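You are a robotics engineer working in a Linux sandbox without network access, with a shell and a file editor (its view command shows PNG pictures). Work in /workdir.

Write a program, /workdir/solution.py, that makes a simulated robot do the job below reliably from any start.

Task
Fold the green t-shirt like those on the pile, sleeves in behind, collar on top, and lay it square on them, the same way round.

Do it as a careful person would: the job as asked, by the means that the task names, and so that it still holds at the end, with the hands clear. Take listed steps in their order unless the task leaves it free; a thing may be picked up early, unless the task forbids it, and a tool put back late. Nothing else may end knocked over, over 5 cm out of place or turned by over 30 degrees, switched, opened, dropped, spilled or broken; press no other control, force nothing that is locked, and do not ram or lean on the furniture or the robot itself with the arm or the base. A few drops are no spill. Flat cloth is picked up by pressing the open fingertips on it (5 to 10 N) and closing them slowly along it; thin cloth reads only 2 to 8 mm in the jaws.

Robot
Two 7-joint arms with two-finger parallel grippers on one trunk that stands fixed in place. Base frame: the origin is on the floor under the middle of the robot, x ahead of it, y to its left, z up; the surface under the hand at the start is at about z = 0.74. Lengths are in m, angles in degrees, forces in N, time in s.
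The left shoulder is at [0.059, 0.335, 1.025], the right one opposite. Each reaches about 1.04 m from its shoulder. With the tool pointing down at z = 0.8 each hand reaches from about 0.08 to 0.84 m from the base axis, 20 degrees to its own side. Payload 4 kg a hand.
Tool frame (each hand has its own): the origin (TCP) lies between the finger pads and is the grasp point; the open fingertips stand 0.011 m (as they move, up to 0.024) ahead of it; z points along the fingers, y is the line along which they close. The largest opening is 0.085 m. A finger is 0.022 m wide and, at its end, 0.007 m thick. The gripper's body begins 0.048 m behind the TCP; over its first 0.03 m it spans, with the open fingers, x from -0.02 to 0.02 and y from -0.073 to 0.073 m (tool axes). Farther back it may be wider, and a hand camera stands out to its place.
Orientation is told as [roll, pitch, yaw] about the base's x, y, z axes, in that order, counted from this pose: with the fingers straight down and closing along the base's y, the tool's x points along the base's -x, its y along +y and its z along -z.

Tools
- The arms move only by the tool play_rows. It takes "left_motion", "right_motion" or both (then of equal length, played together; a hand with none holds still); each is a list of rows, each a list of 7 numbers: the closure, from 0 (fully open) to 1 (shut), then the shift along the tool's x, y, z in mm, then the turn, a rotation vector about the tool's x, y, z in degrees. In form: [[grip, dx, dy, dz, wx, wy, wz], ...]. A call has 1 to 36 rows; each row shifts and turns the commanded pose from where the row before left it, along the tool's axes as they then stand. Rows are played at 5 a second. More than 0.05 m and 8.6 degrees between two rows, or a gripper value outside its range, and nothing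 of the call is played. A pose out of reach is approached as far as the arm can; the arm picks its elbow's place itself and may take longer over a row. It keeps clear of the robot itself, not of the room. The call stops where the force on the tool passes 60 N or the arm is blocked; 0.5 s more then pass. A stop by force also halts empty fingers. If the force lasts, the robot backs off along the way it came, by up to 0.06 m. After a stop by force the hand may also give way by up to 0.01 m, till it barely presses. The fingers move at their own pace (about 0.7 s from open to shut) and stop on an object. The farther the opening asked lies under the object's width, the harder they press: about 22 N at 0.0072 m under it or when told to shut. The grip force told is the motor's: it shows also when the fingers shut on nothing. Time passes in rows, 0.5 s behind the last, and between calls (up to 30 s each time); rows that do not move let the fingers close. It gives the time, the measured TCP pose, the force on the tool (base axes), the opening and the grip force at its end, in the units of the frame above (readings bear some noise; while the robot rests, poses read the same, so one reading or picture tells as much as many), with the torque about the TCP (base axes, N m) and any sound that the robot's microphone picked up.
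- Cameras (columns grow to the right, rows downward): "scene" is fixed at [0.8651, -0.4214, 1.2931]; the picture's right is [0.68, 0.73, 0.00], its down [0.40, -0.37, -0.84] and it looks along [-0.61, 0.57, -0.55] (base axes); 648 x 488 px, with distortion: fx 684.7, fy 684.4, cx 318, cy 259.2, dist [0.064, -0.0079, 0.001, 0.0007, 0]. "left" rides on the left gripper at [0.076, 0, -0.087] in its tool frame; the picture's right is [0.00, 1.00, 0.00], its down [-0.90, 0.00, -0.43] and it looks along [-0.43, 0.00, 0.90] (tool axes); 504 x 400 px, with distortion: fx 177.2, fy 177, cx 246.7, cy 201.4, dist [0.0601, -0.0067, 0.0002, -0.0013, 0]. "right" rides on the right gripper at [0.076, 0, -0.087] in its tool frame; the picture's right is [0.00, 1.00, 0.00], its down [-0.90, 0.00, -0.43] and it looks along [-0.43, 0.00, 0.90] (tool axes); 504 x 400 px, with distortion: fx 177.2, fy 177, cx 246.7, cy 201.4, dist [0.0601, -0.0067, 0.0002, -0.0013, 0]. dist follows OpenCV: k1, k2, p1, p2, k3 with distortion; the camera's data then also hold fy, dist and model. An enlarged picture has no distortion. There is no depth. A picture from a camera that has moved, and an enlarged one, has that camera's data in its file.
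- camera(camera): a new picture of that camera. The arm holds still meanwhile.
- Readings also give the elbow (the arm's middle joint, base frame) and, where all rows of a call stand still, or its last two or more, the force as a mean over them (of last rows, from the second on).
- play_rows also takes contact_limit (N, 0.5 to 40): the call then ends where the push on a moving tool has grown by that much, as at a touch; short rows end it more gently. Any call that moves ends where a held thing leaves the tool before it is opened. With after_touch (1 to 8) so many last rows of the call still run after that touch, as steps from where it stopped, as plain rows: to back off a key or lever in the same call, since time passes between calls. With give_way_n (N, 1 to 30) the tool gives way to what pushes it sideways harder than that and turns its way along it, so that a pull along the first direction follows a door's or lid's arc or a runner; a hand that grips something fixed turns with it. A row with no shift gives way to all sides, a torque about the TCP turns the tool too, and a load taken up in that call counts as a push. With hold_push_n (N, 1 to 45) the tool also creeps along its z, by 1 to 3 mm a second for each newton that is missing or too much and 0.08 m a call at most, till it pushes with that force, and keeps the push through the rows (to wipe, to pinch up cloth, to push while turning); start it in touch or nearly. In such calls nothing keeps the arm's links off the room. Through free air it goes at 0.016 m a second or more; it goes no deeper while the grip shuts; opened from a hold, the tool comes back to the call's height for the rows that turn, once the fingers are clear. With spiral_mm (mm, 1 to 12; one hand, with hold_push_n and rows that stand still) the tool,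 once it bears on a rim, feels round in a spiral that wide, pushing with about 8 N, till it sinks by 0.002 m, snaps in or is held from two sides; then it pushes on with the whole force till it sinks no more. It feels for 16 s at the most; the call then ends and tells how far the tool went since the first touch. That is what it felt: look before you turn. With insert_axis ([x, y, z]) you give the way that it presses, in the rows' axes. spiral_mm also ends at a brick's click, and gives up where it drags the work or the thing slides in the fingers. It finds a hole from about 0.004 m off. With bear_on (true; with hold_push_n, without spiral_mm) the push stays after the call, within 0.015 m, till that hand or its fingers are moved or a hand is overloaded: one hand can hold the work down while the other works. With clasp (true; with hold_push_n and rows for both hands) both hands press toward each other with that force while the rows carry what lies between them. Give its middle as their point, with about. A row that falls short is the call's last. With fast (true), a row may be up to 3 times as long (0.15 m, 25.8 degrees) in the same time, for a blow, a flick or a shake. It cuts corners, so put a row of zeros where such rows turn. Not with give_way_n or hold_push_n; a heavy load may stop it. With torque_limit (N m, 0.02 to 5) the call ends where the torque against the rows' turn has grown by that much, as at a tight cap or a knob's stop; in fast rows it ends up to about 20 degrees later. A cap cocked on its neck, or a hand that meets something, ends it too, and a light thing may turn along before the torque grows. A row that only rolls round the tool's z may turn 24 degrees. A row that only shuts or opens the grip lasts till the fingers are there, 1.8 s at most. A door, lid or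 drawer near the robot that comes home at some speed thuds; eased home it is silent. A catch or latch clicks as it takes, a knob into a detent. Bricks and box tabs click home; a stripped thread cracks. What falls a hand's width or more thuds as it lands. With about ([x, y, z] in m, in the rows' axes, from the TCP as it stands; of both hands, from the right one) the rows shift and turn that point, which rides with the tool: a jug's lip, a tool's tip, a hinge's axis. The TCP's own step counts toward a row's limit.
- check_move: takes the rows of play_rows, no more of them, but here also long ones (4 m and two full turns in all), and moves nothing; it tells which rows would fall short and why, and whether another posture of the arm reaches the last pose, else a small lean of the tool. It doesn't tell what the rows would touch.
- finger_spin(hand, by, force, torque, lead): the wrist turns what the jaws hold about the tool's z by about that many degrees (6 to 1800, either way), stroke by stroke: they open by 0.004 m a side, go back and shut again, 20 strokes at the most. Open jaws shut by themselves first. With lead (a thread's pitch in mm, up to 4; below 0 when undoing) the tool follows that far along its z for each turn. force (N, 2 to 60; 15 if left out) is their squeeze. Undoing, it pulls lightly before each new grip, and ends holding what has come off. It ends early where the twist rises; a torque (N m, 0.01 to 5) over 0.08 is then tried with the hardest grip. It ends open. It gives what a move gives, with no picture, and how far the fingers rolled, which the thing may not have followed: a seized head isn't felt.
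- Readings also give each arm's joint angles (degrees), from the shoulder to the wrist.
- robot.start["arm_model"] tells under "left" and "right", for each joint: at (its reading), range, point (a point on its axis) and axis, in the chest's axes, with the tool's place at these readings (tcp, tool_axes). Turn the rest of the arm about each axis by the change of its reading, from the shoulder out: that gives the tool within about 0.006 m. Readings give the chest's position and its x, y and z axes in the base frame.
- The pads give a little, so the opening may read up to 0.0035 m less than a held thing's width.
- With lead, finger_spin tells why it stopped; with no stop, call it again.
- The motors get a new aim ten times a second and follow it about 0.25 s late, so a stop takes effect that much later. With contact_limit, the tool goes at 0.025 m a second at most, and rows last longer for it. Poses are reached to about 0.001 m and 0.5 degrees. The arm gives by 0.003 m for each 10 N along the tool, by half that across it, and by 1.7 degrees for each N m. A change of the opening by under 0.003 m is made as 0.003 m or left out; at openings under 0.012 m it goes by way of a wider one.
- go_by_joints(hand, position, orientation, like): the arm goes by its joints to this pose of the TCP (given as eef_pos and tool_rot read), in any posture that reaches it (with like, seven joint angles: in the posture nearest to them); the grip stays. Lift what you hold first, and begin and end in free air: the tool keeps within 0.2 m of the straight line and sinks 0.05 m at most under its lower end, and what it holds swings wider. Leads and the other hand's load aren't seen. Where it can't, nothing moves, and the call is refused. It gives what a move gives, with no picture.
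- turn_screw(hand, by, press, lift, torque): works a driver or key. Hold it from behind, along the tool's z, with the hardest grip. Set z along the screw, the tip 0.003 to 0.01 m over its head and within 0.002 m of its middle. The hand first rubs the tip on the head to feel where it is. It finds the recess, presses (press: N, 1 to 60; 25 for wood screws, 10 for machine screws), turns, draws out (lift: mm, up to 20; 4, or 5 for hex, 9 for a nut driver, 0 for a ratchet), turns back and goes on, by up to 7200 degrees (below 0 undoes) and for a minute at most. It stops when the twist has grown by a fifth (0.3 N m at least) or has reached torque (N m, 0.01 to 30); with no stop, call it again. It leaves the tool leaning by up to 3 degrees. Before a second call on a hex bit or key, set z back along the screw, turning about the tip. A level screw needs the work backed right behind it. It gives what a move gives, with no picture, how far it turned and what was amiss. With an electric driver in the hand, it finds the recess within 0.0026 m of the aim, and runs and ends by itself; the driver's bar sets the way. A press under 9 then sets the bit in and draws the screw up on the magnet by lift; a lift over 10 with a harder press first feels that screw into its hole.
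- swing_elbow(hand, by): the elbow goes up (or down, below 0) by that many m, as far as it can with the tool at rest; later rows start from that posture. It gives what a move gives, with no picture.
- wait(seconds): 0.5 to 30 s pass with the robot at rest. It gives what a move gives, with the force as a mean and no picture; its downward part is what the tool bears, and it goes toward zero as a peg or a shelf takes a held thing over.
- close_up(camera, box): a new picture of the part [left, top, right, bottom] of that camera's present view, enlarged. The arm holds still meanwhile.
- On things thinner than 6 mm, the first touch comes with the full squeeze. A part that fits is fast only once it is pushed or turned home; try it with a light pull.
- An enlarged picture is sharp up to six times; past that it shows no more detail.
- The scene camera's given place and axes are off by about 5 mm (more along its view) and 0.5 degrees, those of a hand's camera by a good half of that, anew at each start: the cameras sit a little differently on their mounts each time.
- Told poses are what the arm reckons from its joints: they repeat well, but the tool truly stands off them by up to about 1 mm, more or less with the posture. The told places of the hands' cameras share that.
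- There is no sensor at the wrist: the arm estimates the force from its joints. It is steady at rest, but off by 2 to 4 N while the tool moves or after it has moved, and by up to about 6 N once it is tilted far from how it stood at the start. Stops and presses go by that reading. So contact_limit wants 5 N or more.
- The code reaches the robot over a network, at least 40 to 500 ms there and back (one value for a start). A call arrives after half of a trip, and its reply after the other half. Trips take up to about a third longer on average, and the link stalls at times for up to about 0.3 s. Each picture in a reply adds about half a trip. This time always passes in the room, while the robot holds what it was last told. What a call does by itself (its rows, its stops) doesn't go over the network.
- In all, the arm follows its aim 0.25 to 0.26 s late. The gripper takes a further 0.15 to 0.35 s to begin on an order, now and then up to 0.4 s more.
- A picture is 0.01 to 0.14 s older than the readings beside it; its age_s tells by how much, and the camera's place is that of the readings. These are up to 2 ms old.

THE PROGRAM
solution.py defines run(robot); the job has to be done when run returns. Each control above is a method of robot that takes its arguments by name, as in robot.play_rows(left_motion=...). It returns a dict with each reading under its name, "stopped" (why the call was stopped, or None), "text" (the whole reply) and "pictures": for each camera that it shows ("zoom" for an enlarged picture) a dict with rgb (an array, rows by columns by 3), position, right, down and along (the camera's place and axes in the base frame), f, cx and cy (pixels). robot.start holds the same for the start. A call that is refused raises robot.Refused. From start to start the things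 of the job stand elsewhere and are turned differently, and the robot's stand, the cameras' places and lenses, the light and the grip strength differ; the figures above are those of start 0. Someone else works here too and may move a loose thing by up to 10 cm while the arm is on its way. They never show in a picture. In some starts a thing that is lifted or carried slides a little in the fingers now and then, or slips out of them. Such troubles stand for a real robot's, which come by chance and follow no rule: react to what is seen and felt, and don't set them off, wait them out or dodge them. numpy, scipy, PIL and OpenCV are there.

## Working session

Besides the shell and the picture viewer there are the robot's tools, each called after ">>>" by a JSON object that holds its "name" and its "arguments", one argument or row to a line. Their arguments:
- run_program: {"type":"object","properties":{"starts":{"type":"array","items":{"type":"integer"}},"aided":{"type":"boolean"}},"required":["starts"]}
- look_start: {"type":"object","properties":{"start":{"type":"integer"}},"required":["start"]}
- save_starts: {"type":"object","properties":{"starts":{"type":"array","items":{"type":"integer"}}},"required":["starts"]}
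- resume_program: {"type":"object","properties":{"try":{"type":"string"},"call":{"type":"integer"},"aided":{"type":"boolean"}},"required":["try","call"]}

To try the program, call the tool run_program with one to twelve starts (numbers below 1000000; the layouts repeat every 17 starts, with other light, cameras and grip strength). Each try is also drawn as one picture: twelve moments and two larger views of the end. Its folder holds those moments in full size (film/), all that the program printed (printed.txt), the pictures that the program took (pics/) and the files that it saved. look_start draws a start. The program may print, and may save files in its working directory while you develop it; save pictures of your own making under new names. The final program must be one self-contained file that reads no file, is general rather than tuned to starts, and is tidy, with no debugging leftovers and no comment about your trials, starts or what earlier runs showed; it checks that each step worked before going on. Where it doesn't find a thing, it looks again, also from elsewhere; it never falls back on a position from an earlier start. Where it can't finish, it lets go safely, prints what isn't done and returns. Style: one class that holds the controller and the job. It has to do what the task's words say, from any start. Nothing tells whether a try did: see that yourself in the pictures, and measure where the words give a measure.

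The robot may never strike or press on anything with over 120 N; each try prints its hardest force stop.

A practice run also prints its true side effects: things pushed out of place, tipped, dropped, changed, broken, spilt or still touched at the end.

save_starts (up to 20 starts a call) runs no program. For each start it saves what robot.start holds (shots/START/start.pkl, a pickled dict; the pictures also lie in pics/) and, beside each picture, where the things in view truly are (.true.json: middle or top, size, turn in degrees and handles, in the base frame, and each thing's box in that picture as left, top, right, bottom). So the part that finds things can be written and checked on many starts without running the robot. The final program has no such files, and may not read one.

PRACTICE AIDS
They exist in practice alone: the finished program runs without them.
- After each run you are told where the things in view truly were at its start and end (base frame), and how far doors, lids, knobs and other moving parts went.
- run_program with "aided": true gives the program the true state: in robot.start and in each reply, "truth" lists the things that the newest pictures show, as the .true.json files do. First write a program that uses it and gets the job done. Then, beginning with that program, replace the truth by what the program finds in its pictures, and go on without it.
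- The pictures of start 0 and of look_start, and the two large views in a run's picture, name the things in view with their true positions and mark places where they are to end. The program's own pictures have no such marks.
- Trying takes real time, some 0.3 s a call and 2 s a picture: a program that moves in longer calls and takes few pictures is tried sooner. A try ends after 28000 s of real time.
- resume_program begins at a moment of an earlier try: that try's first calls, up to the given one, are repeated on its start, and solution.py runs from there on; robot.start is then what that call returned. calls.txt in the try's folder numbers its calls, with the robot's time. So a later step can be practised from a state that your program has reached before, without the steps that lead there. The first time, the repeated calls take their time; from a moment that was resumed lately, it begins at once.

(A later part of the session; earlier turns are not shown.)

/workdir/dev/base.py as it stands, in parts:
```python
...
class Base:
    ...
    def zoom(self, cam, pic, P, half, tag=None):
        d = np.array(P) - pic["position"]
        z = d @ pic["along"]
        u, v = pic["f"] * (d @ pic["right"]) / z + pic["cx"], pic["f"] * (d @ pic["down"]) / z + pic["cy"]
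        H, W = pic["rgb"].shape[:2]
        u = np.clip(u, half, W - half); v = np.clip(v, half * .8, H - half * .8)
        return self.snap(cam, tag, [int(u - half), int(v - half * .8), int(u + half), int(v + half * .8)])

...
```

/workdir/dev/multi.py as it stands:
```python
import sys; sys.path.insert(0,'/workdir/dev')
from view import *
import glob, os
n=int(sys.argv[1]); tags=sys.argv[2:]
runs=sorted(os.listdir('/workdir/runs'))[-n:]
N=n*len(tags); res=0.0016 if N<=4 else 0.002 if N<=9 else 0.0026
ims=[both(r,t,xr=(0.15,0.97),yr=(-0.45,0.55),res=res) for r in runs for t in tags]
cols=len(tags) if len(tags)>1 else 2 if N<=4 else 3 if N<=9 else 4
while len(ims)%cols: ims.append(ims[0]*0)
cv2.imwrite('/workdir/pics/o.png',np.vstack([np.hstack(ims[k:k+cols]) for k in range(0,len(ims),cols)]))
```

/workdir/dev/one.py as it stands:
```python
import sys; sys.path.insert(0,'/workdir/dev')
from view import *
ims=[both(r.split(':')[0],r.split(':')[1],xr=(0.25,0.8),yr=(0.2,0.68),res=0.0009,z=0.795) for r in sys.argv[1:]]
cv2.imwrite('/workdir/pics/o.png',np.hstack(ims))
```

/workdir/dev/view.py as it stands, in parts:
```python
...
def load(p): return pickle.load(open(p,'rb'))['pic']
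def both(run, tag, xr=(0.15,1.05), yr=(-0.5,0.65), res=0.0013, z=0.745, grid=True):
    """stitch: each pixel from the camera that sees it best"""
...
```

```bash
cd /workdir; grep -n "def green" -A 24 src/main.py
```

```text
274:    def green(view):
275-        red, green, blue = np.moveaxis(view, 2, 0)
276-        mask = (green - red > 0.09 * (green + red + 0.25)) & (green > blue) & (green > 0.12)
277-        return cv2.morphologyEx(mask.astype(np.uint8), cv2.MORPH_OPEN, np.ones((3, 3), np.uint8))
278-
279-    def garments(self, view):
280-        """The filled masks of the green things in view."""
281-        mask = cv2.morphologyEx(self.green(view), cv2.MORPH_CLOSE, np.ones((3, 3), np.uint8))
282-        contours, _ = cv2.findContours(mask, cv2.RETR_EXTERNAL, cv2.CHAIN_APPROX_NONE)
283-        return [cv2.drawContours(np.zeros_like(mask), [contour], 0, 1, -1) > 0
284-                for contour in contours if cv2.contourArea(contour) * CELL ** 2 > 0.008]
285-
286-    def garment_at(self, view, xy):
287-        """The mask of the green thing that lies most about that place."""
288-        near = np.hypot(GRID_X - xy[0], GRID_Y - xy[1]) < 0.2
289-        found = [mask for mask in self.garments(view) if (mask & near).any()]
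290-        if not found:
291-            raise RuntimeError("no shirt in sight")
292-        return max(found, key=lambda mask: (mask & near).sum())
293-
294-    @staticmethod
295-    def points(mask):
296-        return np.column_stack([GRID_X[mask], GRID_Y[mask]])
297-
298-    @staticmethod
```

>>> {"name": "run_program", "arguments": {
  "starts": [7,12,2,16],
  "aided": true
}}

```text
start 7: the program ran to its end; ended at 230 s after 77 calls; force stops 0; side effects: none; picture: runs/014_start7/film.png
truly, at the start (base frame, m): green t-shirt middle [0.538, -0.135, 0.753], its own corners (two of the hem, then the upper outer ends) [[0.718, -0.372, 0.742], [0.747, 0.051, 0.741], [0.43, 0.129, 0.75], [0.414, -0.359, 0.778]], the middle of its top edge [0.402, -0.115, 0.742], 46% lying open; folded green t-shirt middle [0.523, 0.326, 0.769], turned -89.0 degrees; folded green t-shirt middle [0.541, 0.331, 0.749], turned -91.0 degrees; small martini glass middle [0.667, -0.495, 0.796], turned 90.0 degrees
truly, at the end (base frame, m): green t-shirt middle [0.515, 0.339, 0.793], its own corners (two of the hem, then the upper outer ends) [[0.577, 0.42, 0.793], [0.63, 0.228, 0.793], [0.599, 0.335, 0.799], [0.644, 0.384, 0.781]], the middle of its top edge [0.713, 0.352, 0.78], 32% lying open; folded green t-shirt middle [0.524, 0.331, 0.769], turned -89.0 degrees; folded green t-shirt middle [0.541, 0.332, 0.749], turned -91.0 degrees

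start 12: the program crashed; ended at 93 s after 30 calls; force stops 0; side effects: none; picture: runs/014_start12/film.png
truly, at the start (base frame, m): green t-shirt middle [0.556, 0.074, 0.753], its own corners (two of the hem, then the upper outer ends) [[0.743, -0.158, 0.742], [0.757, 0.263, 0.741], [0.44, 0.333, 0.751], [0.438, -0.154, 0.778]], the middle of its top edge [0.42, 0.09, 0.742], 45% lying open; folded green t-shirt middle [0.523, 0.526, 0.769], turned -89.0 degrees; folded green t-shirt middle [0.54, 0.531, 0.749], turned -91.0 degrees; small martini glass middle [0.667, -0.295, 0.796], turned 90.0 degrees; napkin middle [0.479, -0.395, 0.74], its own corners [[0.345, -0.259, 0.741], [0.341, -0.519, 0.742], [0.604, -0.526, 0.741], [0.608, -0.266, 0.741]], 100% lying open; carafe stopper middle [0.66, -0.368, 0.758], turned 90.0 degrees
truly, at the end (base frame, m): green t-shirt middle [0.636, 0.081, 0.745], its own corners (two of the hem, then the upper outer ends) [[0.894, 0.295, 0.757], [0.918, -0.163, 0.744], [0.443, -0.199, 0.757], [0.441, 0.354, 0.754]], the middle of its top edge [0.334, 0.085, 0.744], 85% lying open; laundry basket middle [0.88, 0.54, 0.777], turned -90.0 degrees; folded green t-shirt middle [0.523, 0.526, 0.769], turned -89.0 degrees; folded green t-shirt middle [0.54, 0.531, 0.749], turned -91.0 degrees
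Traceback (most recent call last):
  File "solution.py", line 589, in run
    Logged(robot).work()
    ~~~~~~~~~~~~~~~~~~^^
  File "solution.py", line 531, in work
    self.fold_side(hand, shape, 0.279)
    ~~~~~~~~~~~~~~^^^^^^^^^^^^^^^^^^^^
  File "solution.py", line 424, in fold_side
    self.set_elbow(near, P["ns"])
    ~~~~~~~~~~~~~~^^^^^^^^^^^^^^^
  File "solution.py", line 168, in set_elbow
    self.state = self.robot.go_by_joints(
                 ~~~~~~~~~~~~~~~~~~~~~~~^
Refused: it found no way there; nothing moved

start 2: the program ran to its end; ended at 241 s after 75 calls; force stops 0; side effects: none; picture: runs/014_start2/film.png
truly, at the start (base frame, m): green t-shirt middle [0.42, -0.125, 0.753], its own corners (two of the hem, then the upper outer ends) [[0.603, -0.36, 0.742], [0.624, 0.061, 0.741], [0.308, 0.136, 0.751], [0.298, -0.352, 0.777]], the middle of its top edge [0.284, -0.107, 0.742], 45% lying open; small martini glass middle [0.567, -0.495, 0.796], turned 90.0 degrees; carafe stopper middle [0.56, -0.568, 0.758], turned 90.0 degrees; atomiser cap middle [0.56, -0.622, 0.764], turned 90.0 degrees; small holder middle [0.56, -0.596, 0.746], turned -90.0 degrees; napkin middle [0.378, -0.595, 0.74], its own corners [[0.245, -0.459, 0.741], [0.241, -0.719, 0.742], [0.504, -0.726, 0.741], [0.508, -0.466, 0.741]], 100% lying open; folded green t-shirt middle [0.409, 0.329, 0.769], turned -88.0 degrees; folded green t-shirt middle [0.425, 0.336, 0.749], turned -90.0 degrees; copper cup middle [0.567, -0.696, 0.761], turned 90.0 degrees
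truly, at the end (base frame, m): green t-shirt middle [0.413, 0.325, 0.794], its own corners (two of the hem, then the upper outer ends) [[0.482, 0.484, 0.749], [0.465, 0.27, 0.785], [0.563, 0.265, 0.791], [0.514, 0.355, 0.793]], the middle of its top edge [0.602, 0.327, 0.768], 32% lying open; folded green t-shirt middle [0.409, 0.329, 0.769], turned -88.0 degrees; folded green t-shirt middle [0.425, 0.336, 0.749], turned -90.0 degrees

start 16: the program ran to its end; ended at 229 s after 75 calls; force stops 0; side effects: none; picture: runs/014_start16/film.png
truly, at the start (base frame, m): green t-shirt middle [0.404, 0.101, 0.753], its own corners (two of the hem, then the upper outer ends) [[0.599, -0.124, 0.742], [0.599, 0.296, 0.741], [0.279, 0.355, 0.752], [0.294, -0.132, 0.776]], the middle of its top edge [0.267, 0.111, 0.743], 45% lying open; folded green t-shirt middle [0.415, 0.533, 0.769], turned -89.0 degrees; folded green t-shirt middle [0.432, 0.538, 0.749], turned -92.0 degrees; laundry basket middle [0.78, 0.54, 0.777], turned -90.0 degrees; small martini glass middle [0.567, -0.295, 0.796], turned 90.0 degrees
truly, at the end (base frame, m): green t-shirt middle [0.434, 0.556, 0.792], its own corners (two of the hem, then the upper outer ends) [[0.485, 0.693, 0.774], [0.51, 0.468, 0.782], [0.607, 0.456, 0.779], [0.587, 0.626, 0.78]], the middle of its top edge [0.613, 0.529, 0.752], 32% lying open; small martini glass middle [0.567, -0.295, 0.796], turned 90.0 degrees; folded green t-shirt middle [0.415, 0.544, 0.769], turned -88.0 degrees; napkin middle [0.378, -0.395, 0.74], its own corners [[0.245, -0.259, 0.741], [0.241, -0.519, 0.742], [0.504, -0.526, 0.741], [0.508, -0.266, 0.741]], 100% lying open; folded green t-shirt middle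 [0.433, 0.54, 0.749], turned -91.0 degrees
```

```bash
cd /workdir; python3 dev/multi.py 4 v3 v4 v5 v6 ; cp pics/o.png pics/o1.png; ls runs/014_start7; grep -v "^     " runs/014_start7/log.txt
```

```text
calls.txt
film
film.png
log.txt
pics
printed.txt
solution.py
v10_left.pkl
v1_left.pkl
v1_right.pkl
v2_left.pkl
v3_left.pkl
v3_right.pkl
v4_left.pkl
v4_right.pkl
v5_left.pkl
v5_right.pkl
v6_left.pkl
v6_right.pkl
v7_left.pkl
v7_right.pkl
v8_left.pkl
v9_left.pkl
survey t=3.0 real=2  
  view 1 own [[0.718, -0.372, 0.742], [0.747, 0.051, 0.741], [0.43, 0.129, 0.75], [0.414, -0.359, 0.778]] neck [0.402, -0.115, 0.742] mid [0.538, -0.135, 0.753] top 0.79
picture_over t=9.0 real=9  
  view 2 own [[0.718, -0.372, 0.742], [0.747, 0.051, 0.741], [0.43, 0.129, 0.75], [0.414, -0.359, 0.778]] neck [0.402, -0.115, 0.742] mid [0.538, -0.135, 0.753] top 0.79
  == find_things (37999, 2)
quarter_turn t=13.2 real=13  
pinch t=14.9 real=18  
pinch t=22.9 real=65  
quarter_turn t=31.9 real=131  
quarter_turn t=36.2 real=167  
let_go t=38.7 real=182  
survey t=42.0 real=185  
  view 3 own [[0.322, 0.066, 0.742], [0.804, 0.062, 0.748], [0.811, -0.161, 0.741], [0.31, -0.211, 0.745]] neck [0.569, -0.132, 0.742] mid [0.564, -0.09, 0.755] top 0.797
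spread t=52.7 real=197  
pinch t=54.1 real=202  
pinch t=62.2 real=277  
spread t=72.5 real=357  
spread t=78.7 real=399  
let_go t=80.5 real=411  
survey t=85.3 real=416  
  view 4 own [[0.891, 0.088, 0.757], [0.883, -0.364, 0.747], [0.459, -0.413, 0.758], [0.464, 0.15, 0.753]] neck [0.346, -0.125, 0.742] mid [0.649, -0.132, 0.745] top 0.773
  == measure_spread {'middle': [0.76, -0.136], 'along': [1.0, -0.02], 'across': [0.02, 1.0], 'width': 0.468, 'hem': {'left': [0.947, 0.101], 'right': [0.927, -0.373]}, 'sleeve': {'left': [0.475, 0.177], 'right': [0.458, -0.425]}}
fold_side t=89.6 real=422  
fold_side t=100.9 real=433  
pinch t=102.9 real=443  
pinch t=105.5 real=461  
turn_flap t=109.4 real=491  
let_go t=112.0 real=511  
fold_side t=115.1 real=513  
survey t=119.8 real=517  
  view 5 own [[0.896, -0.108, 0.756], [0.883, -0.364, 0.747], [0.459, -0.413, 0.758], [0.464, -0.15, 0.768]] neck [0.348, -0.123, 0.742] mid [0.65, -0.172, 0.747] top 0.787
fold_side t=131.6 real=531  
fold_side t=143.1 real=541  
pinch t=144.5 real=547  
pinch t=146.4 real=563  
turn_flap t=151.1 real=615  
let_go t=153.0 real=632  
fold_side t=155.2 real=635  
survey t=159.4 real=640  
  view 6 own [[0.896, -0.108, 0.756], [0.883, -0.195, 0.758], [0.484, -0.125, 0.771], [0.461, -0.13, 0.761]] neck [0.35, -0.125, 0.742] mid [0.653, -0.136, 0.749] top 0.786
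fold_hem t=170.6 real=653  
pinch t=172.8 real=662  
pinch t=174.6 real=677  
turn_flap t=180.1 real=733  
let_go t=181.9 real=749  
survey t=184.4 real=751  
  view 7 own [[0.506, -0.035, 0.749], [0.51, -0.24, 0.749], [0.484, -0.126, 0.772], [0.461, -0.13, 0.761]] neck [0.35, -0.125, 0.742] mid [0.55, -0.132, 0.755] top 0.804
  == outline {'centre': [0.53, -0.129], 'along': [1.0, -0.016], 'length': 0.359, 'width': 0.286}
picture_over t=188.0 real=757  
  view 8 own [[0.506, -0.035, 0.749], [0.51, -0.24, 0.749], [0.484, -0.126, 0.772], [0.461, -0.13, 0.761]] neck [0.35, -0.125, 0.742] mid [0.55, -0.132, 0.755] top 0.804
picture_over t=190.2 real=760  
  view 9 own [[0.506, -0.035, 0.749], [0.51, -0.24, 0.749], [0.484, -0.126, 0.772], [0.461, -0.13, 0.761]] neck [0.35, -0.125, 0.742] mid [0.55, -0.132, 0.755] top 0.804
  == outline {'centre': [0.527, 0.33], 'along': [1.0, 0.025], 'length': 0.35, 'width': 0.27}
  == measure_pile {'centre': [0.527, 0.33], 'along': [1.0, 0.025], 'length': 0.35, 'width': 0.27, 'top': 0.778}
stack t=196.9 real=769  
pinch t=198.6 real=775  
pinch t=206.2 real=860  
stack t=210.0 real=903  
stack t=215.8 real=958  
stack t=221.0 real=1012  
let_go t=222.8 real=1029  
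stack t=226.0 real=1033  
picture_over t=230.3 real=1037  
  view 10 own [[0.577, 0.42, 0.793], [0.63, 0.228, 0.793], [0.599, 0.335, 0.799], [0.644, 0.384, 0.781]] neck [0.713, 0.352, 0.78] mid [0.515, 0.339, 0.793] top 0.821
  == outline {'centre': [0.533, 0.335], 'along': [0.995, 0.101], 'length': 0.378, 'width': 0.304}
```

View /workdir/runs/014_start7/film.png

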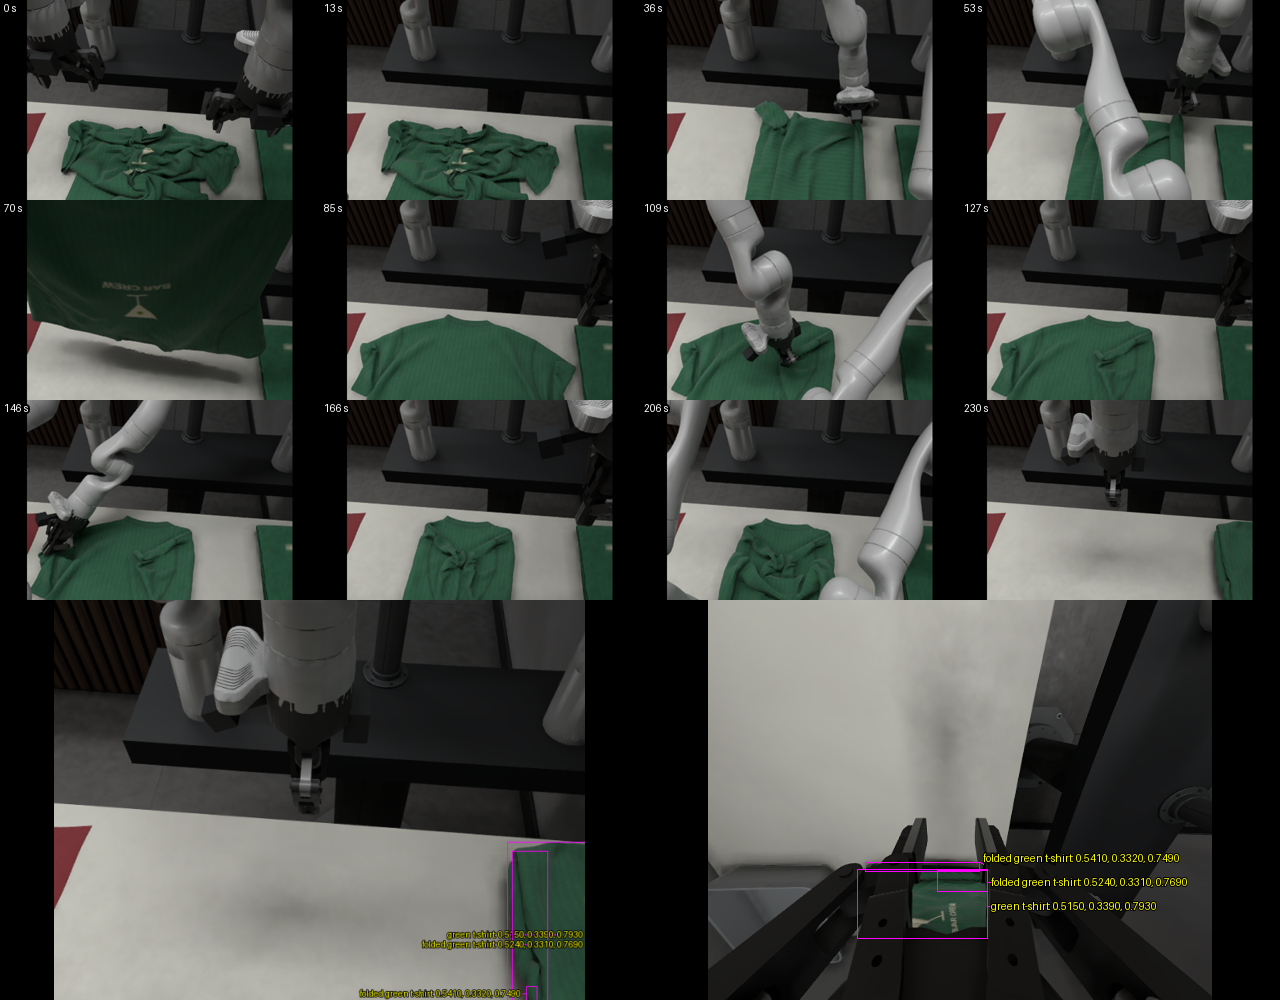

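```bash
cd /workdir; python3 dev/multi.py 4 v4 v5 v6 v7; cp pics/o.png pics/o1.png; python3 dev/one.py 014_start7:v9 014_start7:v10 014_start2:v10 014_start16:v10
```

```text
(no output)
```

View /workdir/pics/o1.png

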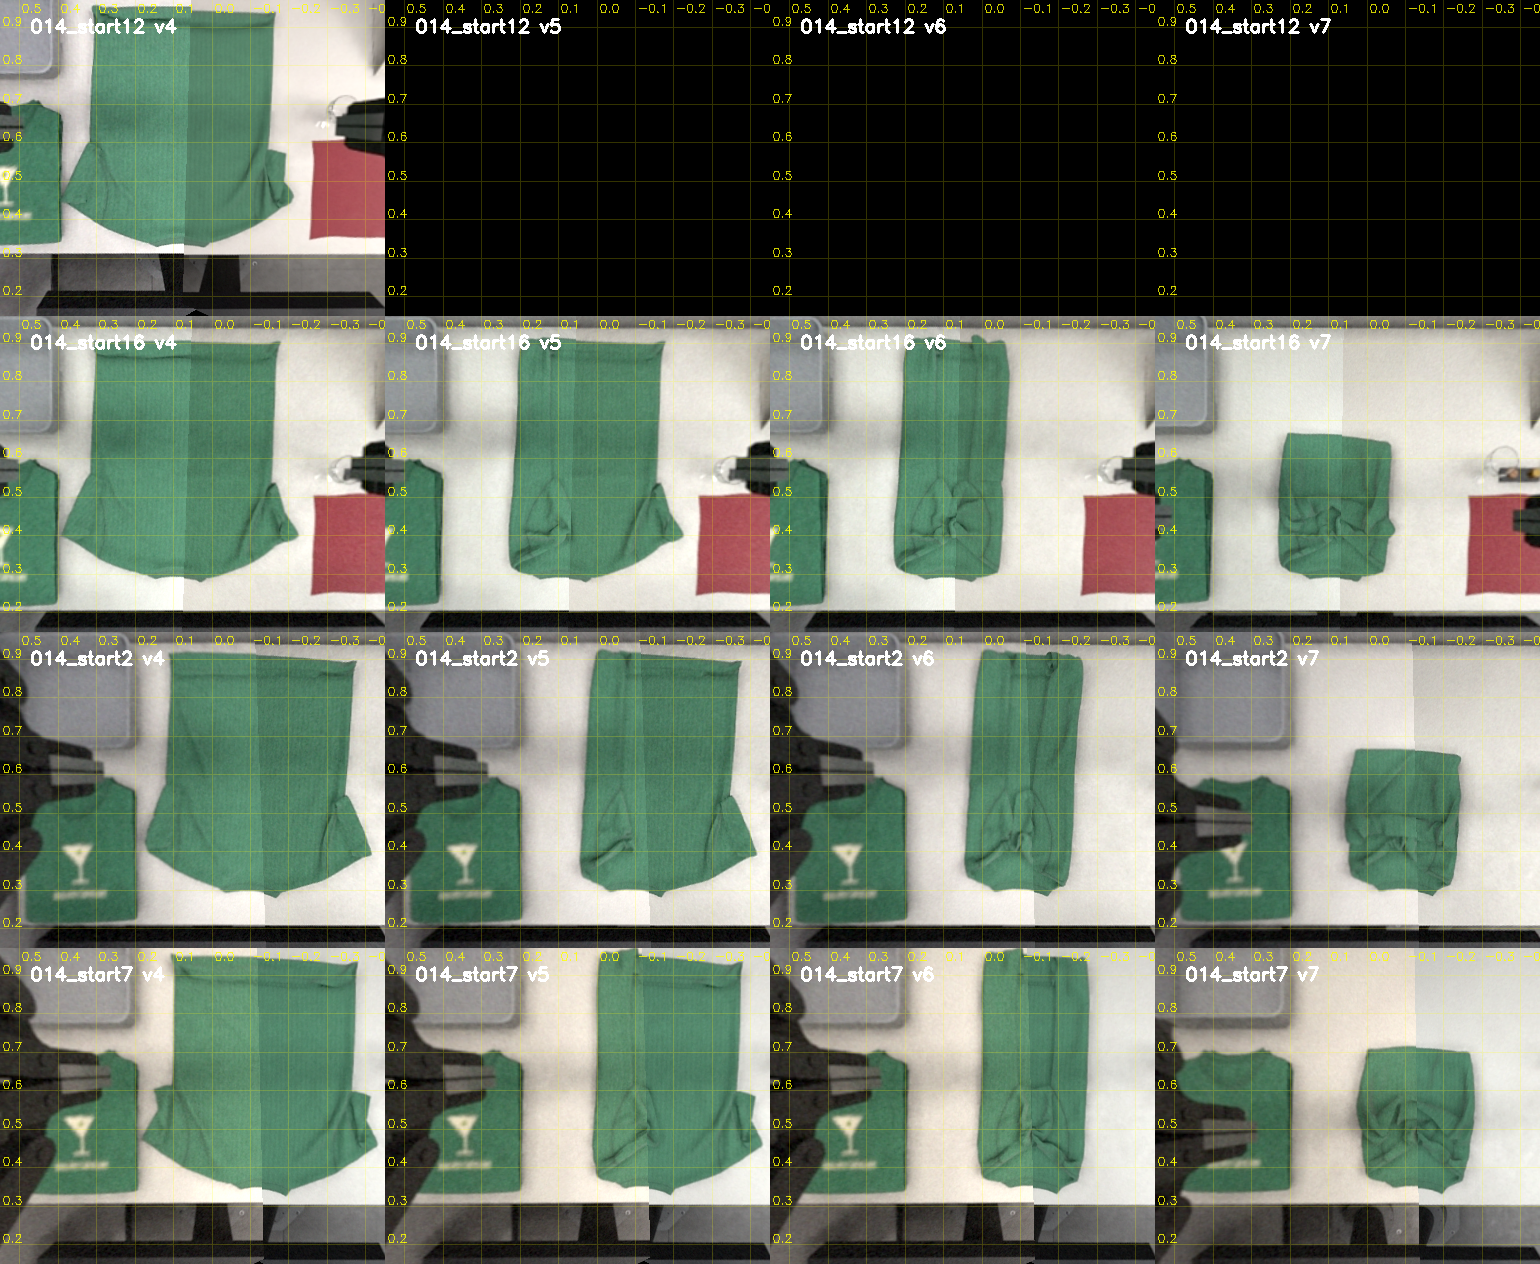

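View /workdir/pics/o.png

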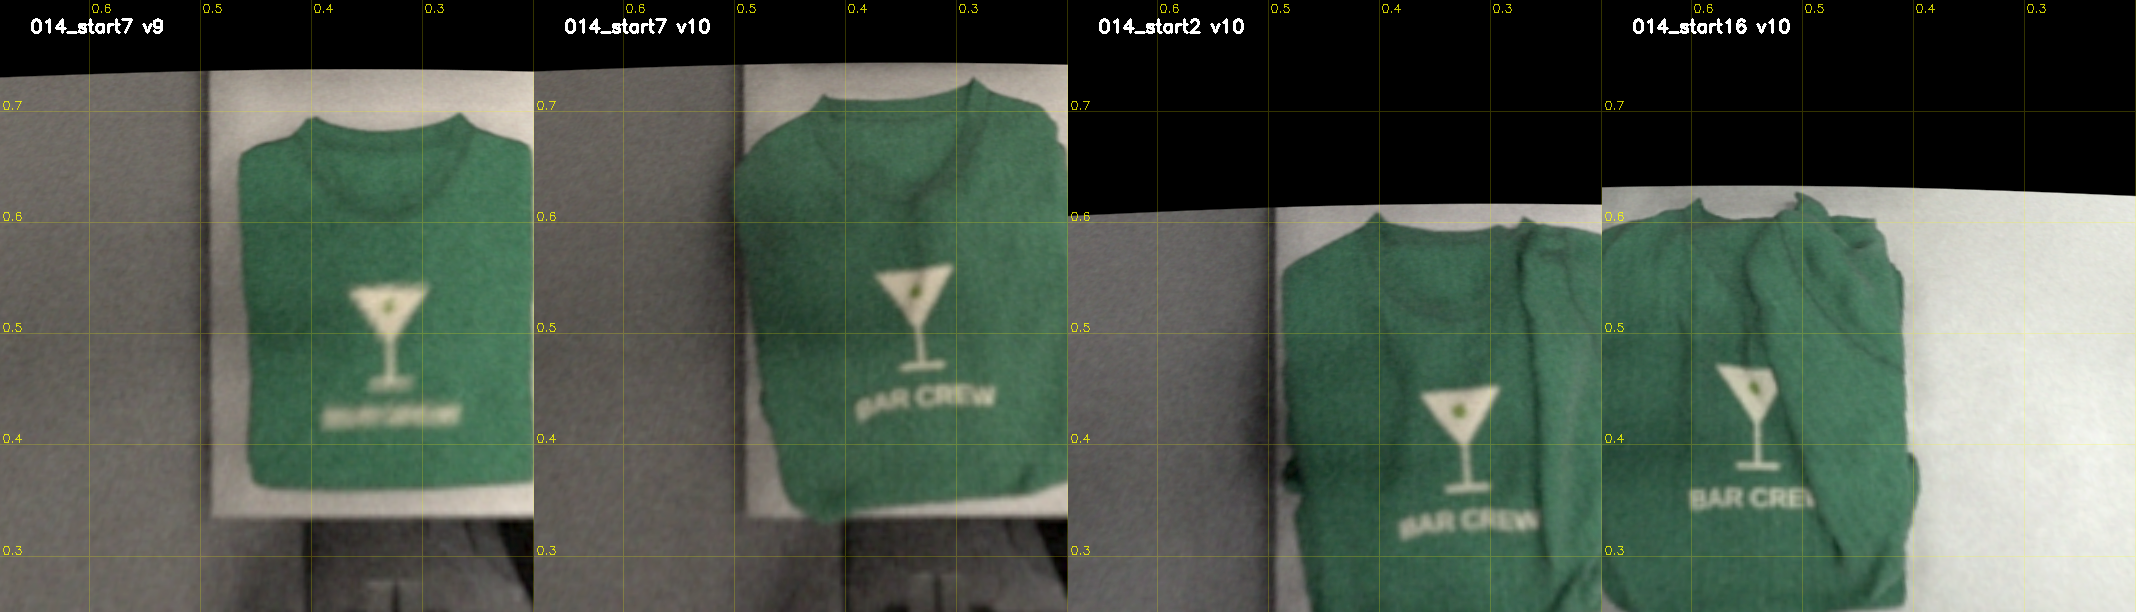

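```bash
cd /workdir; ls runs/014_start2/film runs/014_start2/pics | head -40; for s in 2 16; do grep -n -A2 "^stack\|^pinch\|^let_go\|== outline" runs/014_start$s/log.txt | tail -42 | cut -c1-170; done; cat runs/014_start2/calls.txt | tail -22 | cut -c1-120
```

```text
runs/014_start2/film:
00_0s.png
01_17s.png
02_40s.png
03_52s.png
04_72s.png
05_86s.png
06_112s.png
07_130s.png
08_161s.png
09_179s.png
10_219s.png
11_241s.png

runs/014_start2/pics:
000_left.json
000_left.png
000_right.json
000_right.png
000_scene.json
000_scene.png
003_left.json
003_left.png
004_right.json
004_right.png
006_left.json
006_left.png
020_left.json
020_left.png
021_right.json
021_right.png
036_left.json
036_left.png
037_right.json
037_right.png
055_left.json
055_left.png
056_right.json
056_right.png
073_left.json
109-     L [ 0.908 -0.014  0.755] [151  33 -18] F [-0.7, -0.2, 2.1] w0.0399 [20 79 -1 28 -6 37 12]
110-     R [ 0.889 -0.246  0.754] [-159   20    8] F [1.2, 0.3, 2.0] w0.0395 [ 3 76  1 26 -8 58 21]
111:pinch t=182.2 real=621  
112-     L [ 0.901 -0.032  0.756] [151  32 -17] F [-0.1, 1.1, 4.7] w0.0049 [22 80  0 25 -6 39 10]
113-     R [ 0.884 -0.228  0.754] [-158   20    8] F [3.8, -0.7, 6.1] w0.0072 [ 5 75  1 29 -8 56 20]
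--
117:let_go t=189.9 real=695  
118-     L [ 0.414 -0.001  0.854] [21  0  0] F [-0.9, 0.1, -0.3] w0.0350 [ 25  37 -28  93  20  55  99]
119-     R [ 0.406 -0.198  0.852] [-28   0   0] F [0.9, -0.3, -1.5] w0.0357 [ -2  25 -30 115  18  45 113]
--
124:  == outline {'centre': [0.481, -0.094], 'along': [1.0, -0.007], 'length': 0.357, 'width': 0.288}
125-picture_over t=196.8 real=709  
126-     L [0.354 0.221 1.146] [180   0   0] F [0.1, -0.9, -0.2] w0.0000 [ 18   0  -2  84   0  96 -20]
--
133:  == outline {'centre': [0.406, 0.333], 'along': [0.999, 0.032], 'length': 0.351, 'width': 0.274}
134-  == measure_pile {'centre': [0.406, 0.333], 'along': [0.999, 0.032], 'length': 0.351, 'width': 0.274, 'top': 0.779}
135:stack t=205.4 real=720  
136-     L [0.651 0.057 0.891] [ 90   0 -11] F [0.5, -0.9, 0.2] w0.0509 [ 15  50 -10  55  -3  71  70]
137-     R [ 0.648 -0.245  0.892] [-270    0   20] F [0.6, 0.2, -0.1] w0.0502 [  3  45  12  67 -29  73 -75]
138:pinch t=207.2 real=727  
139-     L [ 0.651 -0.025  0.755] [ 89   0 -12] F [-0.7, -0.9, 0.8] w0.0509 [ 22  63 -10  53  -3  59  66]
140-     R [ 0.65  -0.165  0.755] [-271    0   20] F [0.3, -0.3, 2.2] w0.0502 [  9  55   9  73 -34  55 -74]
141:pinch t=215.2 real=807  
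142-     L [ 0.651 -0.028  0.749] [ 90   0 -12] F [0.2, -1.5, 7.2] w0.0061 [ 22  64 -10  53  -3  58  66]
143-     R [ 0.651 -0.162  0.75 ] [-270    0   20] F [1.6, -0.9, 7.4] w0.0030 [ 10  56   8  74 -34  54 -74]
144:stack t=219.2 real=848  
145-     L [ 0.441 -0.024  1.161] [ 90   0 -12] F [-0.1, -2.3, 0.1] w0.0034 [ 30  25 -14  50  -3  98  48]
146-     R [ 0.44  -0.164  1.164] [-271    0   20] F [-0.4, -0.2, -1.1] w0.0030 [ 17  10  12  74 -22  95 -98]
147:stack t=225.6 real=901  
148-     L [0.61  0.41  1.158] [92  8  1] F [-0.3, 0.4, -1.6] w0.0034 [ -8  30   0  42   0 100  96]
149-     R [0.616 0.269 1.156] [-268   18   39] F [1.8, 0.0, 0.2] w0.0030 [  41   46    5   29  -23   67 -126]
150:stack t=231.0 real=960  
151-     L [0.246 0.399 0.794] [ 91 -11  -4] F [0.5, -2.1, 1.2] w0.0034 [-20  22   0 138   0  32 109]
152-     R [0.249 0.256 0.796] [-268    0   20] F [4.6, 0.2, 2.4] w0.0030 [  71   43    5   92  -23   28 -138]
153:let_go t=233.8 real=976  
154-     L [0.229 0.396 0.873] [92 -6 -2] F [-1.0, -0.6, 0.5] w0.0357 [-21   2   0 138   0  46 109]
155-     R [0.233 0.257 0.873] [-268    0   20] F [1.6, 1.2, 1.8] w0.0357 [  75   36    9   89  -21   38 -143]
156:stack t=237.5 real=979  
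157-     L [0.406 0.334 1.   ] [92  0  0] F [-0.5, -0.9, 0.1] w0.0357 [ -9   7 -10 103   1  70  88]
158-     R [ 0.451 -0.099  1.   ] [-268    0    0] F [2.2, -0.3, 0.9] w0.0353 [  44   21   20   85   -7   75 -112]
--
163:  == outline {'centre': [0.416, 0.332], 'along': [0.998, 0.06], 'length': 0.388, 'width': 0.296}
109-     L [0.891 0.179 0.756] [152  22 -11] F [1.3, 0.3, 2.9] w0.0396 [ 7 76 -2 27 -9 55 25]
110-     R [ 0.89  -0.048  0.754] [-158   27   11] F [-0.6, 0.6, 1.9] w0.0400 [18 77  3 26 -6 48  6]
111:pinch t=173.0 real=634  
112-     L [0.884 0.163 0.755] [152  21 -11] F [0.3, 1.2, 7.2] w0.0023 [ 8 75 -1 28 -8 54 23]
113-     R [ 0.886 -0.028  0.753] [-158   27   11] F [-0.6, -0.6, 4.7] w0.0048 [20 77  3 26 -5 47  4]
--
117:let_go t=180.4 real=698  
118-     L [0.42  0.187 0.854] [22  0  0] F [-0.1, 0.2, 0.4] w0.0352 [ -2  27 -31 111  19  47 118]
119-     R [ 0.396 -0.001  0.852] [-28   0   0] F [-0.5, 0.9, 0.5] w0.0347 [ 27  35 -27  96  19  53  92]
--
124:  == outline {'centre': [0.476, 0.084], 'along': [1.0, -0.022], 'length': 0.363, 'width': 0.282}
125-picture_over t=187.0 real=707  
126-     L [0.363 0.421 1.146] [180   0   0] F [-1.0, 0.8, 1.0] w0.0000 [-19   1  -2  83   0  96  17]
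--
133:  == outline {'centre': [0.416, 0.543], 'along': [0.999, 0.037], 'length': 0.356, 'width': 0.274}
134-  == measure_pile {'centre': [0.416, 0.543], 'along': [0.999, 0.037], 'length': 0.356, 'width': 0.274, 'top': 0.777}
135:stack t=195.3 real=717  
136-     L [0.65  0.23  0.893] [ 89   0 -12] F [-1.0, 0.5, 1.5] w0.0513 [ -6  46 -19  65   2  69  83]
137-     R [ 0.648 -0.07   0.894] [-271    0   20] F [1.0, 0.0, -0.6] w0.0508 [ 22  47  17  63 -34  70 -90]
138:pinch t=197.0 real=723  
139-     L [0.649 0.15  0.756] [ 88   0 -12] F [-0.5, -0.6, 2.7] w0.0513 [  2  57 -18  70   4  52  78]
140-     R [0.646 0.011 0.756] [-271    0   20] F [0.5, 1.9, 1.0] w0.0508 [ 27  60  14  63 -38  56 -91]
141:pinch t=204.9 real=795  
142-     L [0.651 0.147 0.75 ] [ 89   0 -12] F [-0.6, -0.8, 6.9] w0.0037 [  2  57 -18  70   4  51  77]
143-     R [0.647 0.014 0.75 ] [-271    0   20] F [0.1, 1.2, 7.8] w0.0053 [ 27  61  14  62 -38  56 -91]
144:stack t=208.7 real=830  
145-     L [0.44  0.157 1.167] [ 89   0 -12] F [-0.9, -1.4, 0.7] w0.0037 [ -3  14 -25  67  -6  96  69]
146-     R [0.435 0.016 1.164] [-271    0   20] F [0.2, 2.4, -1.0] w0.0028 [  44   18   19   62  -24   91 -120]
147:stack t=214.4 real=879  
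148-     L [0.623 0.62  1.16 ] [92 13  7] F [-1.4, -1.4, 0.3] w0.0037 [-30  39  -9  26   7 100 113]
149-     R [0.631 0.481 1.161] [-268   32   66] F [0.9, 0.1, -2.1] w0.0028 [  51   60    4   26  -39   25 -115]
150:stack t=219.8 real=939  
151-     L [0.251 0.608 0.794] [92  0  0] F [0.1, -0.9, 2.3] w0.0037 [-63  26  -9 125   8  29 135]
152-     R [0.259 0.47  0.793] [-268    0   21] F [3.3, 1.9, 0.5] w0.0028 [  78   72   21   29  -28   62 -154]
153:let_go t=221.8 real=955  
154-     L [0.235 0.606 0.872] [92  0  0] F [0.1, -2.0, 2.0] w0.0357 [-68  16 -12 120   5  45 141]
155-     R [0.239 0.467 0.871] [-268    0   22] F [1.3, 0.0, 0.1] w0.0347 [  80   66   21   29  -27   67 -156]
156:stack t=226.1 real=959  
157-     L [0.417 0.543 1.   ] [92  0  0] F [-0.3, -0.2, 0.6] w0.0357 [-45  17 -19  91   6  73 113]
158-     R [ 0.45  -0.099  1.001] [-268    0    0] F [-0.7, -0.2, -1.5] w0.0347 [  51   22   30   86  -11   75 -108]
--
163:  == outline {'centre': [0.43, 0.556], 'along': [0.997, 0.075], 'length': 0.384, 'width': 0.303}
54 177.5 s play_rows
55 179.4 s play_rows
56 182.2 s play_rows
57 187.8 s play_rows
58 189.9 s play_rows
59 192.6 s play_rows
60 192.8 s camera
61 193.2 s camera
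62 196.8 s play_rows
63 197.0 s camera
64 198.7 s play_rows
65 199.1 s camera
66 205.4 s play_rows
67 207.2 s play_rows
68 215.2 s play_rows
69 219.2 s play_rows
70 225.6 s play_rows
71 231.0 s play_rows
72 233.8 s play_rows
73 237.5 s play_rows
74 240.8 s play_rows
75 241.1 s camera
```

```bash
cd /workdir; tail -12 runs/014_start12/log.txt | cut -c1-250; echo; sed -n '/view 4/,/view 7/p' runs/014_start16/log.txt | cut -c1-200 | grep -v "^  view"; cat runs/014_start16/calls.txt | sed -n 28,60p | tr '\n' ';'
```

```text
     R [ 0.93  -0.155  0.757] [-215   30    6] F [-0.7, 1.0, 0.3] w0.0036 [ 12  77   6  26  -8  46 -44]
let_go t=76.1 real=371  
     L [0.93  0.296 0.833] [195  29  -1] F [0.4, -1.4, -0.4] w0.0356 [  9  72  34  27 -37  57  -8]
     R [ 0.93  -0.158  0.833] [-215   31    6] F [0.3, 0.0, -1.1] w0.0356 [ 12  71   7  26  -8  51 -44]
survey t=81.0 real=375  
     L [0.595 0.269 1.144] [90  6 -1] F [0.5, -1.4, -0.6] w0.0000 [ 17  29  24  48 -13 100  91]
     R [ 0.594 -0.132  1.146] [-90   8   3] F [-1.9, 0.2, -1.8] w0.0000 [ 15  32 -12  42   7  98  66]
  view 4 own [[0.894, 0.295, 0.757], [0.918, -0.163, 0.744], [0.443, -0.199, 0.757], [0.441, 0.354, 0.754]] neck [0.334, 0.085, 0.744] mid [0.636, 0.081, 0.745] top 0.769
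  == measure_spread {'middle': [0.762, 0.099], 'along': [0.942, -0.335], 'across': [0.335, 0.942], 'width': 0.439, 'hem': {'left': [0.953, 0.305], 'right': [0.933, -0.159]}, 'sleeve': {'left': [0.338, 0.61], 'right': [0.446, -0.2]}}
fold_side t=88.1 real=385  
     L [0.924 0.27  0.847] [160  42 -15] F [0.7, 2.2, 2.2] w0.0364 [ -6  61 -11  58 -21  21  42]
     R [0.25  0.336 0.847] [-150   18   10] F [-0.9, -0.4, 1.5] w0.0373 [ 85  51   7  63  13  54 -58]

  == measure_spread {'middle': [0.714, 0.074], 'along': [0.999, -0.045], 'across': [0.045, 0.999], 'width': 0.47, 'hem': {'left': [0.902, 0.303], 'right': [0.899, -0.171]}, 'sleeve': {'left': [0.403, 
fold_side t=87.7 real=380  
     L [0.888 0.296 0.848] [178  43  -2] F [-0.4, -1.1, 0.0] w0.0363 [  4  54   4  71 -16  12  13]
     R [0.396 0.099 0.847] [-133    9    9] F [1.4, 0.2, 0.3] w0.0363 [ 44  34 -14  97  15  37 -18]
fold_side t=98.7 real=391  
     L [0.886 0.298 0.807] [178  43  -2] F [-0.1, -0.4, 1.7] w0.0363 [-22  72 -59  70 100  38 -60]
     R [0.409 0.378 0.807] [-133   30   32] F [1.4, 2.0, -0.8] w0.0363 [ 59  57 -21  78  91  29 -96]
pinch t=100.1 real=396  
     L [0.887 0.297 0.754] [177  43  -2] F [0.9, -0.4, 2.6] w0.0363 [-22  77 -57  70 107  36 -65]
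     R [0.409 0.378 0.752] [-132   30   33] F [1.8, 1.4, -3.0] w0.0373 [  61   62  -18   79  103   26 -109]
pinch t=102.0 real=413  
     L [0.889 0.282 0.753] [177  43  -2] F [0.8, 1.1, 5.9] w0.0037 [-20  77 -56  69 108  36 -67]
     R [0.427 0.376 0.751] [-133   30   33] F [-0.8, 2.4, 6.4] w0.0032 [  60   63  -17   78  104   26 -108]
turn_flap t=106.4 real=450  
     L [0.883 0.135 0.762] [177  43  -2] F [-1.3, 0.2, 3.9] w0.0037 [ -4  77 -56  63 106  44 -74]
     R [0.416 0.091 0.762] [-232    9    9] F [-0.4, 0.1, -0.2] w0.0032 [  34   46  -26   99   40   31 -136]
let_go t=108.3 real=464  
     L [0.882 0.114 0.844] [177  43  -2] F [0.2, 0.1, 1.5] w0.0357 [ -2  71 -60  60  98  50 -66]
     R [0.414 0.069 0.842] [-233    9   10] F [1.7, 0.1, -1.3] w0.0352 [  26   37  -34   99   34   40 -130]
fold_side t=111.0 real=469  
     L [0.7   0.266 0.95 ] [177   0   0] F [-0.2, -0.1, 0.2] w0.0357 [-10  63 -72  38  60 101 -23]
     R [ 0.421 -0.083  0.9  ] [-233    0    0] F [-0.4, -0.3, -0.7] w0.0352 [   6   31  -42   98   24   60 -109]
survey t=115.8 real=472  
     L [0.55  0.267 1.145] [90  3  0] F [-0.8, 0.3, 1.8] w0.0000 [-22  40 -80  52  45 111  55]
     R [ 0.551 -0.133  1.145] [-90   5   2] F [-0.6, -0.2, -0.1] w0.0000 [ -4  41 -76  47  46 109  44]
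fold_side t=129.0 real=487  
     L [0.419 0.073 0.844] [127   5  -6] F [-0.7, 0.2, 2.1] w0.0357 [ 28  26  -7 111   2  35  17]
     R [ 0.883 -0.166  0.845] [-183   37   -2] F [-0.2, 0.9, 0.4] w0.0368 [ 22  59  16  56  -2  30 -19]
fold_side t=139.9 real=497  
     L [ 0.404 -0.208  0.804] [127  16 -21] F [-0.1, -0.6, 1.7] w0.0357 [ 38  48 -34  96  67  29 -61]
     R [ 0.883 -0.164  0.806] [-182   38   -1] F [0.9, 0.6, -2.1] w0.0368 [ -4  73 -57  56  91  51 -61]
pinch t=141.2 real=500  
     L [ 0.406 -0.207  0.751] [127  17 -22] F [0.3, 0.1, 0.7] w0.0357 [ 43  51 -25  98  77  21 -73]
     R [ 0.884 -0.165  0.752] [-183   37   -2] F [-0.2, -0.6, 0.5] w0.0368 [ -3  77 -55  56  95  48 -66]
pinch t=143.1 real=513  
     L [ 0.42  -0.202  0.748] [127  17 -22] F [-1.3, 1.1, 5.8] w0.0032 [ 41  52 -25  98  78  19 -72]
     R [ 0.888 -0.148  0.75 ] [-183   38   -2] F [-0.9, -1.5, 3.4] w0.0032 [ -1  78 -54  54  94  48 -65]
turn_flap t=147.2 real=548  
     L [0.434 0.084 0.759] [227   5  -6] F [0.2, 0.5, 3.6] w0.0028 [  15   39  -23  113   29   25 -105]
     R [ 0.893 -0.006  0.76 ] [-183   37   -2] F [0.8, 0.4, 2.1] w0.0032 [ 19  84 -56  27  87  56 -55]
let_go t=149.2 real=565  
     L [0.432 0.106 0.84 ] [227   5  -7] F [-0.1, -0.5, 1.0] w0.0347 [  5  30 -33 112  22  36 -97]
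     R [0.896 0.018 0.841] [-183   40    0] F [-0.8, 0.1, 1.6] w0.0352 [ 20  79 -56  26  85  58 -55]
fold_side t=151.4 real=569  
     L [0.419 0.217 0.9  ] [227   0   0] F [0.5, -0.7, 1.0] w0.0347 [-11  22 -37 109  16  54 -81]
     R [ 0.7   -0.133  0.95 ] [-183    1    0] F [-0.6, -0.8, 1.0] w0.0352 [  6  66 -70  26  62 103 -35]
survey t=156.2 real=574  
     L [0.55  0.266 1.146] [90  3  0] F [0.8, -0.7, 1.3] w0.0000 [-21  36 -70  52  37 107  59]
     R [ 0.55  -0.132  1.146] [-90   5   2] F [0.6, -0.7, -1.7] w0.0000 [ -3  41 -77  46  47 110  44]
fold_hem t=168.1 real=591  
     L [0.892 0.179 0.865] [152  24 -12] F [-0.5, -0.9, 1.2] w0.0396 [ 6 68 -1 26 -9 61 24]
     R [ 0.89  -0.047  0.867] [-158   29   12] F [0.1, 1.6, -0.3] w0.0400 [19 68  3 28 -6 52  5]
pinch t=170.4 real=604  
     L [0.891 0.179 0.756] [152  22 -11] F [1.3, 0.3, 2.9] w0.0396 [ 7 76 -2 27 -9 55 25]
     R [ 0.89  -0.048  0.754] [-158   27   11] F [-0.6, 0.6, 1.9] w0.0400 [18 77  3 26 -6 48  6]
pinch t=173.0 real=634  
     L [0.884 0.163 0.755] [152  21 -11] F [0.3, 1.2, 7.2] w0.0023 [ 8 75 -1 28 -8 54 23]
     R [ 0.886 -0.028  0.753] [-158   27   11] F [-0.6, -0.6, 4.7] w0.0048 [20 77  3 26 -5 47  4]
turn_flap t=178.5 real=683  
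     L [0.443 0.186 0.77 ] [22  0  0] F [-0.6, 1.6, 2.3] w0.0023 [  4  38 -24 112  26  35 114]
     R [ 0.42  -0.001  0.769] [-28   0   0] F [1.0, 1.1, 0.2] w0.0039 [ 28  44 -22  96  22  44  91]
let_go t=180.4 real=698  
     L [0.42  0.187 0.854] [22  0  0] F [-0.1, 0.2, 0.4] w0.0352 [ -2  27 -31 111  19  47 118]
     R [ 0.396 -0.001  0.852] [-28   0   0] F [-0.5, 0.9, 0.5] w0.0347 [ 27  35 -27  96  19  53  92]
survey t=183.1 real=702  
     L [0.45  0.267 1.146] [90  0  0] F [-1.3, -0.2, 0.6] w0.0000 [ -6  13 -20  70   4  98  76]
     R [ 0.449 -0.132  1.146] [-90   0   0] F [0.7, -3.5, 0.2] w0.0000 [ 17  18 -15  63   5 100  59]
28 96.6 s go_by_joints;29 98.7 s play_rows;30 100.1 s play_rows;31 102.0 s play_rows;32 106.4 s play_rows;33 108.3 s play_rows;34 111.0 s play_rows;35 115.8 s play_rows;36 119.7 s go_by_joints;37 124.3 s go_by_joints;38 124.5 s camera;39 124.8 s camera;40 129.0 s play_rows;41 134.6 s go_by_joints;42 137.7 s go_by_joints;43 139.9 s play_rows;44 141.2 s play_rows;45 143.1 s play_rows;46 147.2 s play_rows;47 149.2 s play_rows;48 151.4 s play_rows;49 156.2 s play_rows;50 159.8 s go_by_joints;51 163.7 s go_by_joints;52 163.9 s camera;53 164.1 s camera;54 168.1 s play_rows;55 170.4 s play_rows;56 173.0 s play_rows;57 178.5 s play_rows;58 180.4 s play_rows;59 183.1 s play_rows;60 183.3 s camera;
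```

```bash
cd /workdir; cat > dev/zoom.py <<'E'
import sys; sys.path.insert(0,'/workdir/dev')
from view import *
import json
# usage: zoom.py x0 x1 z run:tag[:ycentre] ...
x0,x1,z=map(float,sys.argv[1:4]); ims=[]
for a in sys.argv[4:]:
    r,t,*y=a.split(':')
    d=pickle.load(open(f'/workdir/runs/{r}/{t}_left.pkl','rb'))
    if y: y=float(y[0])
    else: y=d['pic']['position'][1]-0.124
    im=both(r,t,xr=(x0,x1),yr=(y-0.2,y+0.2),res=0.4/380,z=z)
    ims.append(im[:,:378])
cols=4
while len(ims)%cols and len(ims)>cols: ims.append(ims[0]*0)
cv2.imwrite('/workdir/pics/o.png',np.vstack([np.hstack(ims[k:k+cols]) for k in range(0,len(ims),cols)]))
E
python3 dev/zoom.py 0.25 0.75 0.76 014_start7:v7 014_start2:v7 014_start16:v7 014_start16:v6
```

```text
(no output)
```

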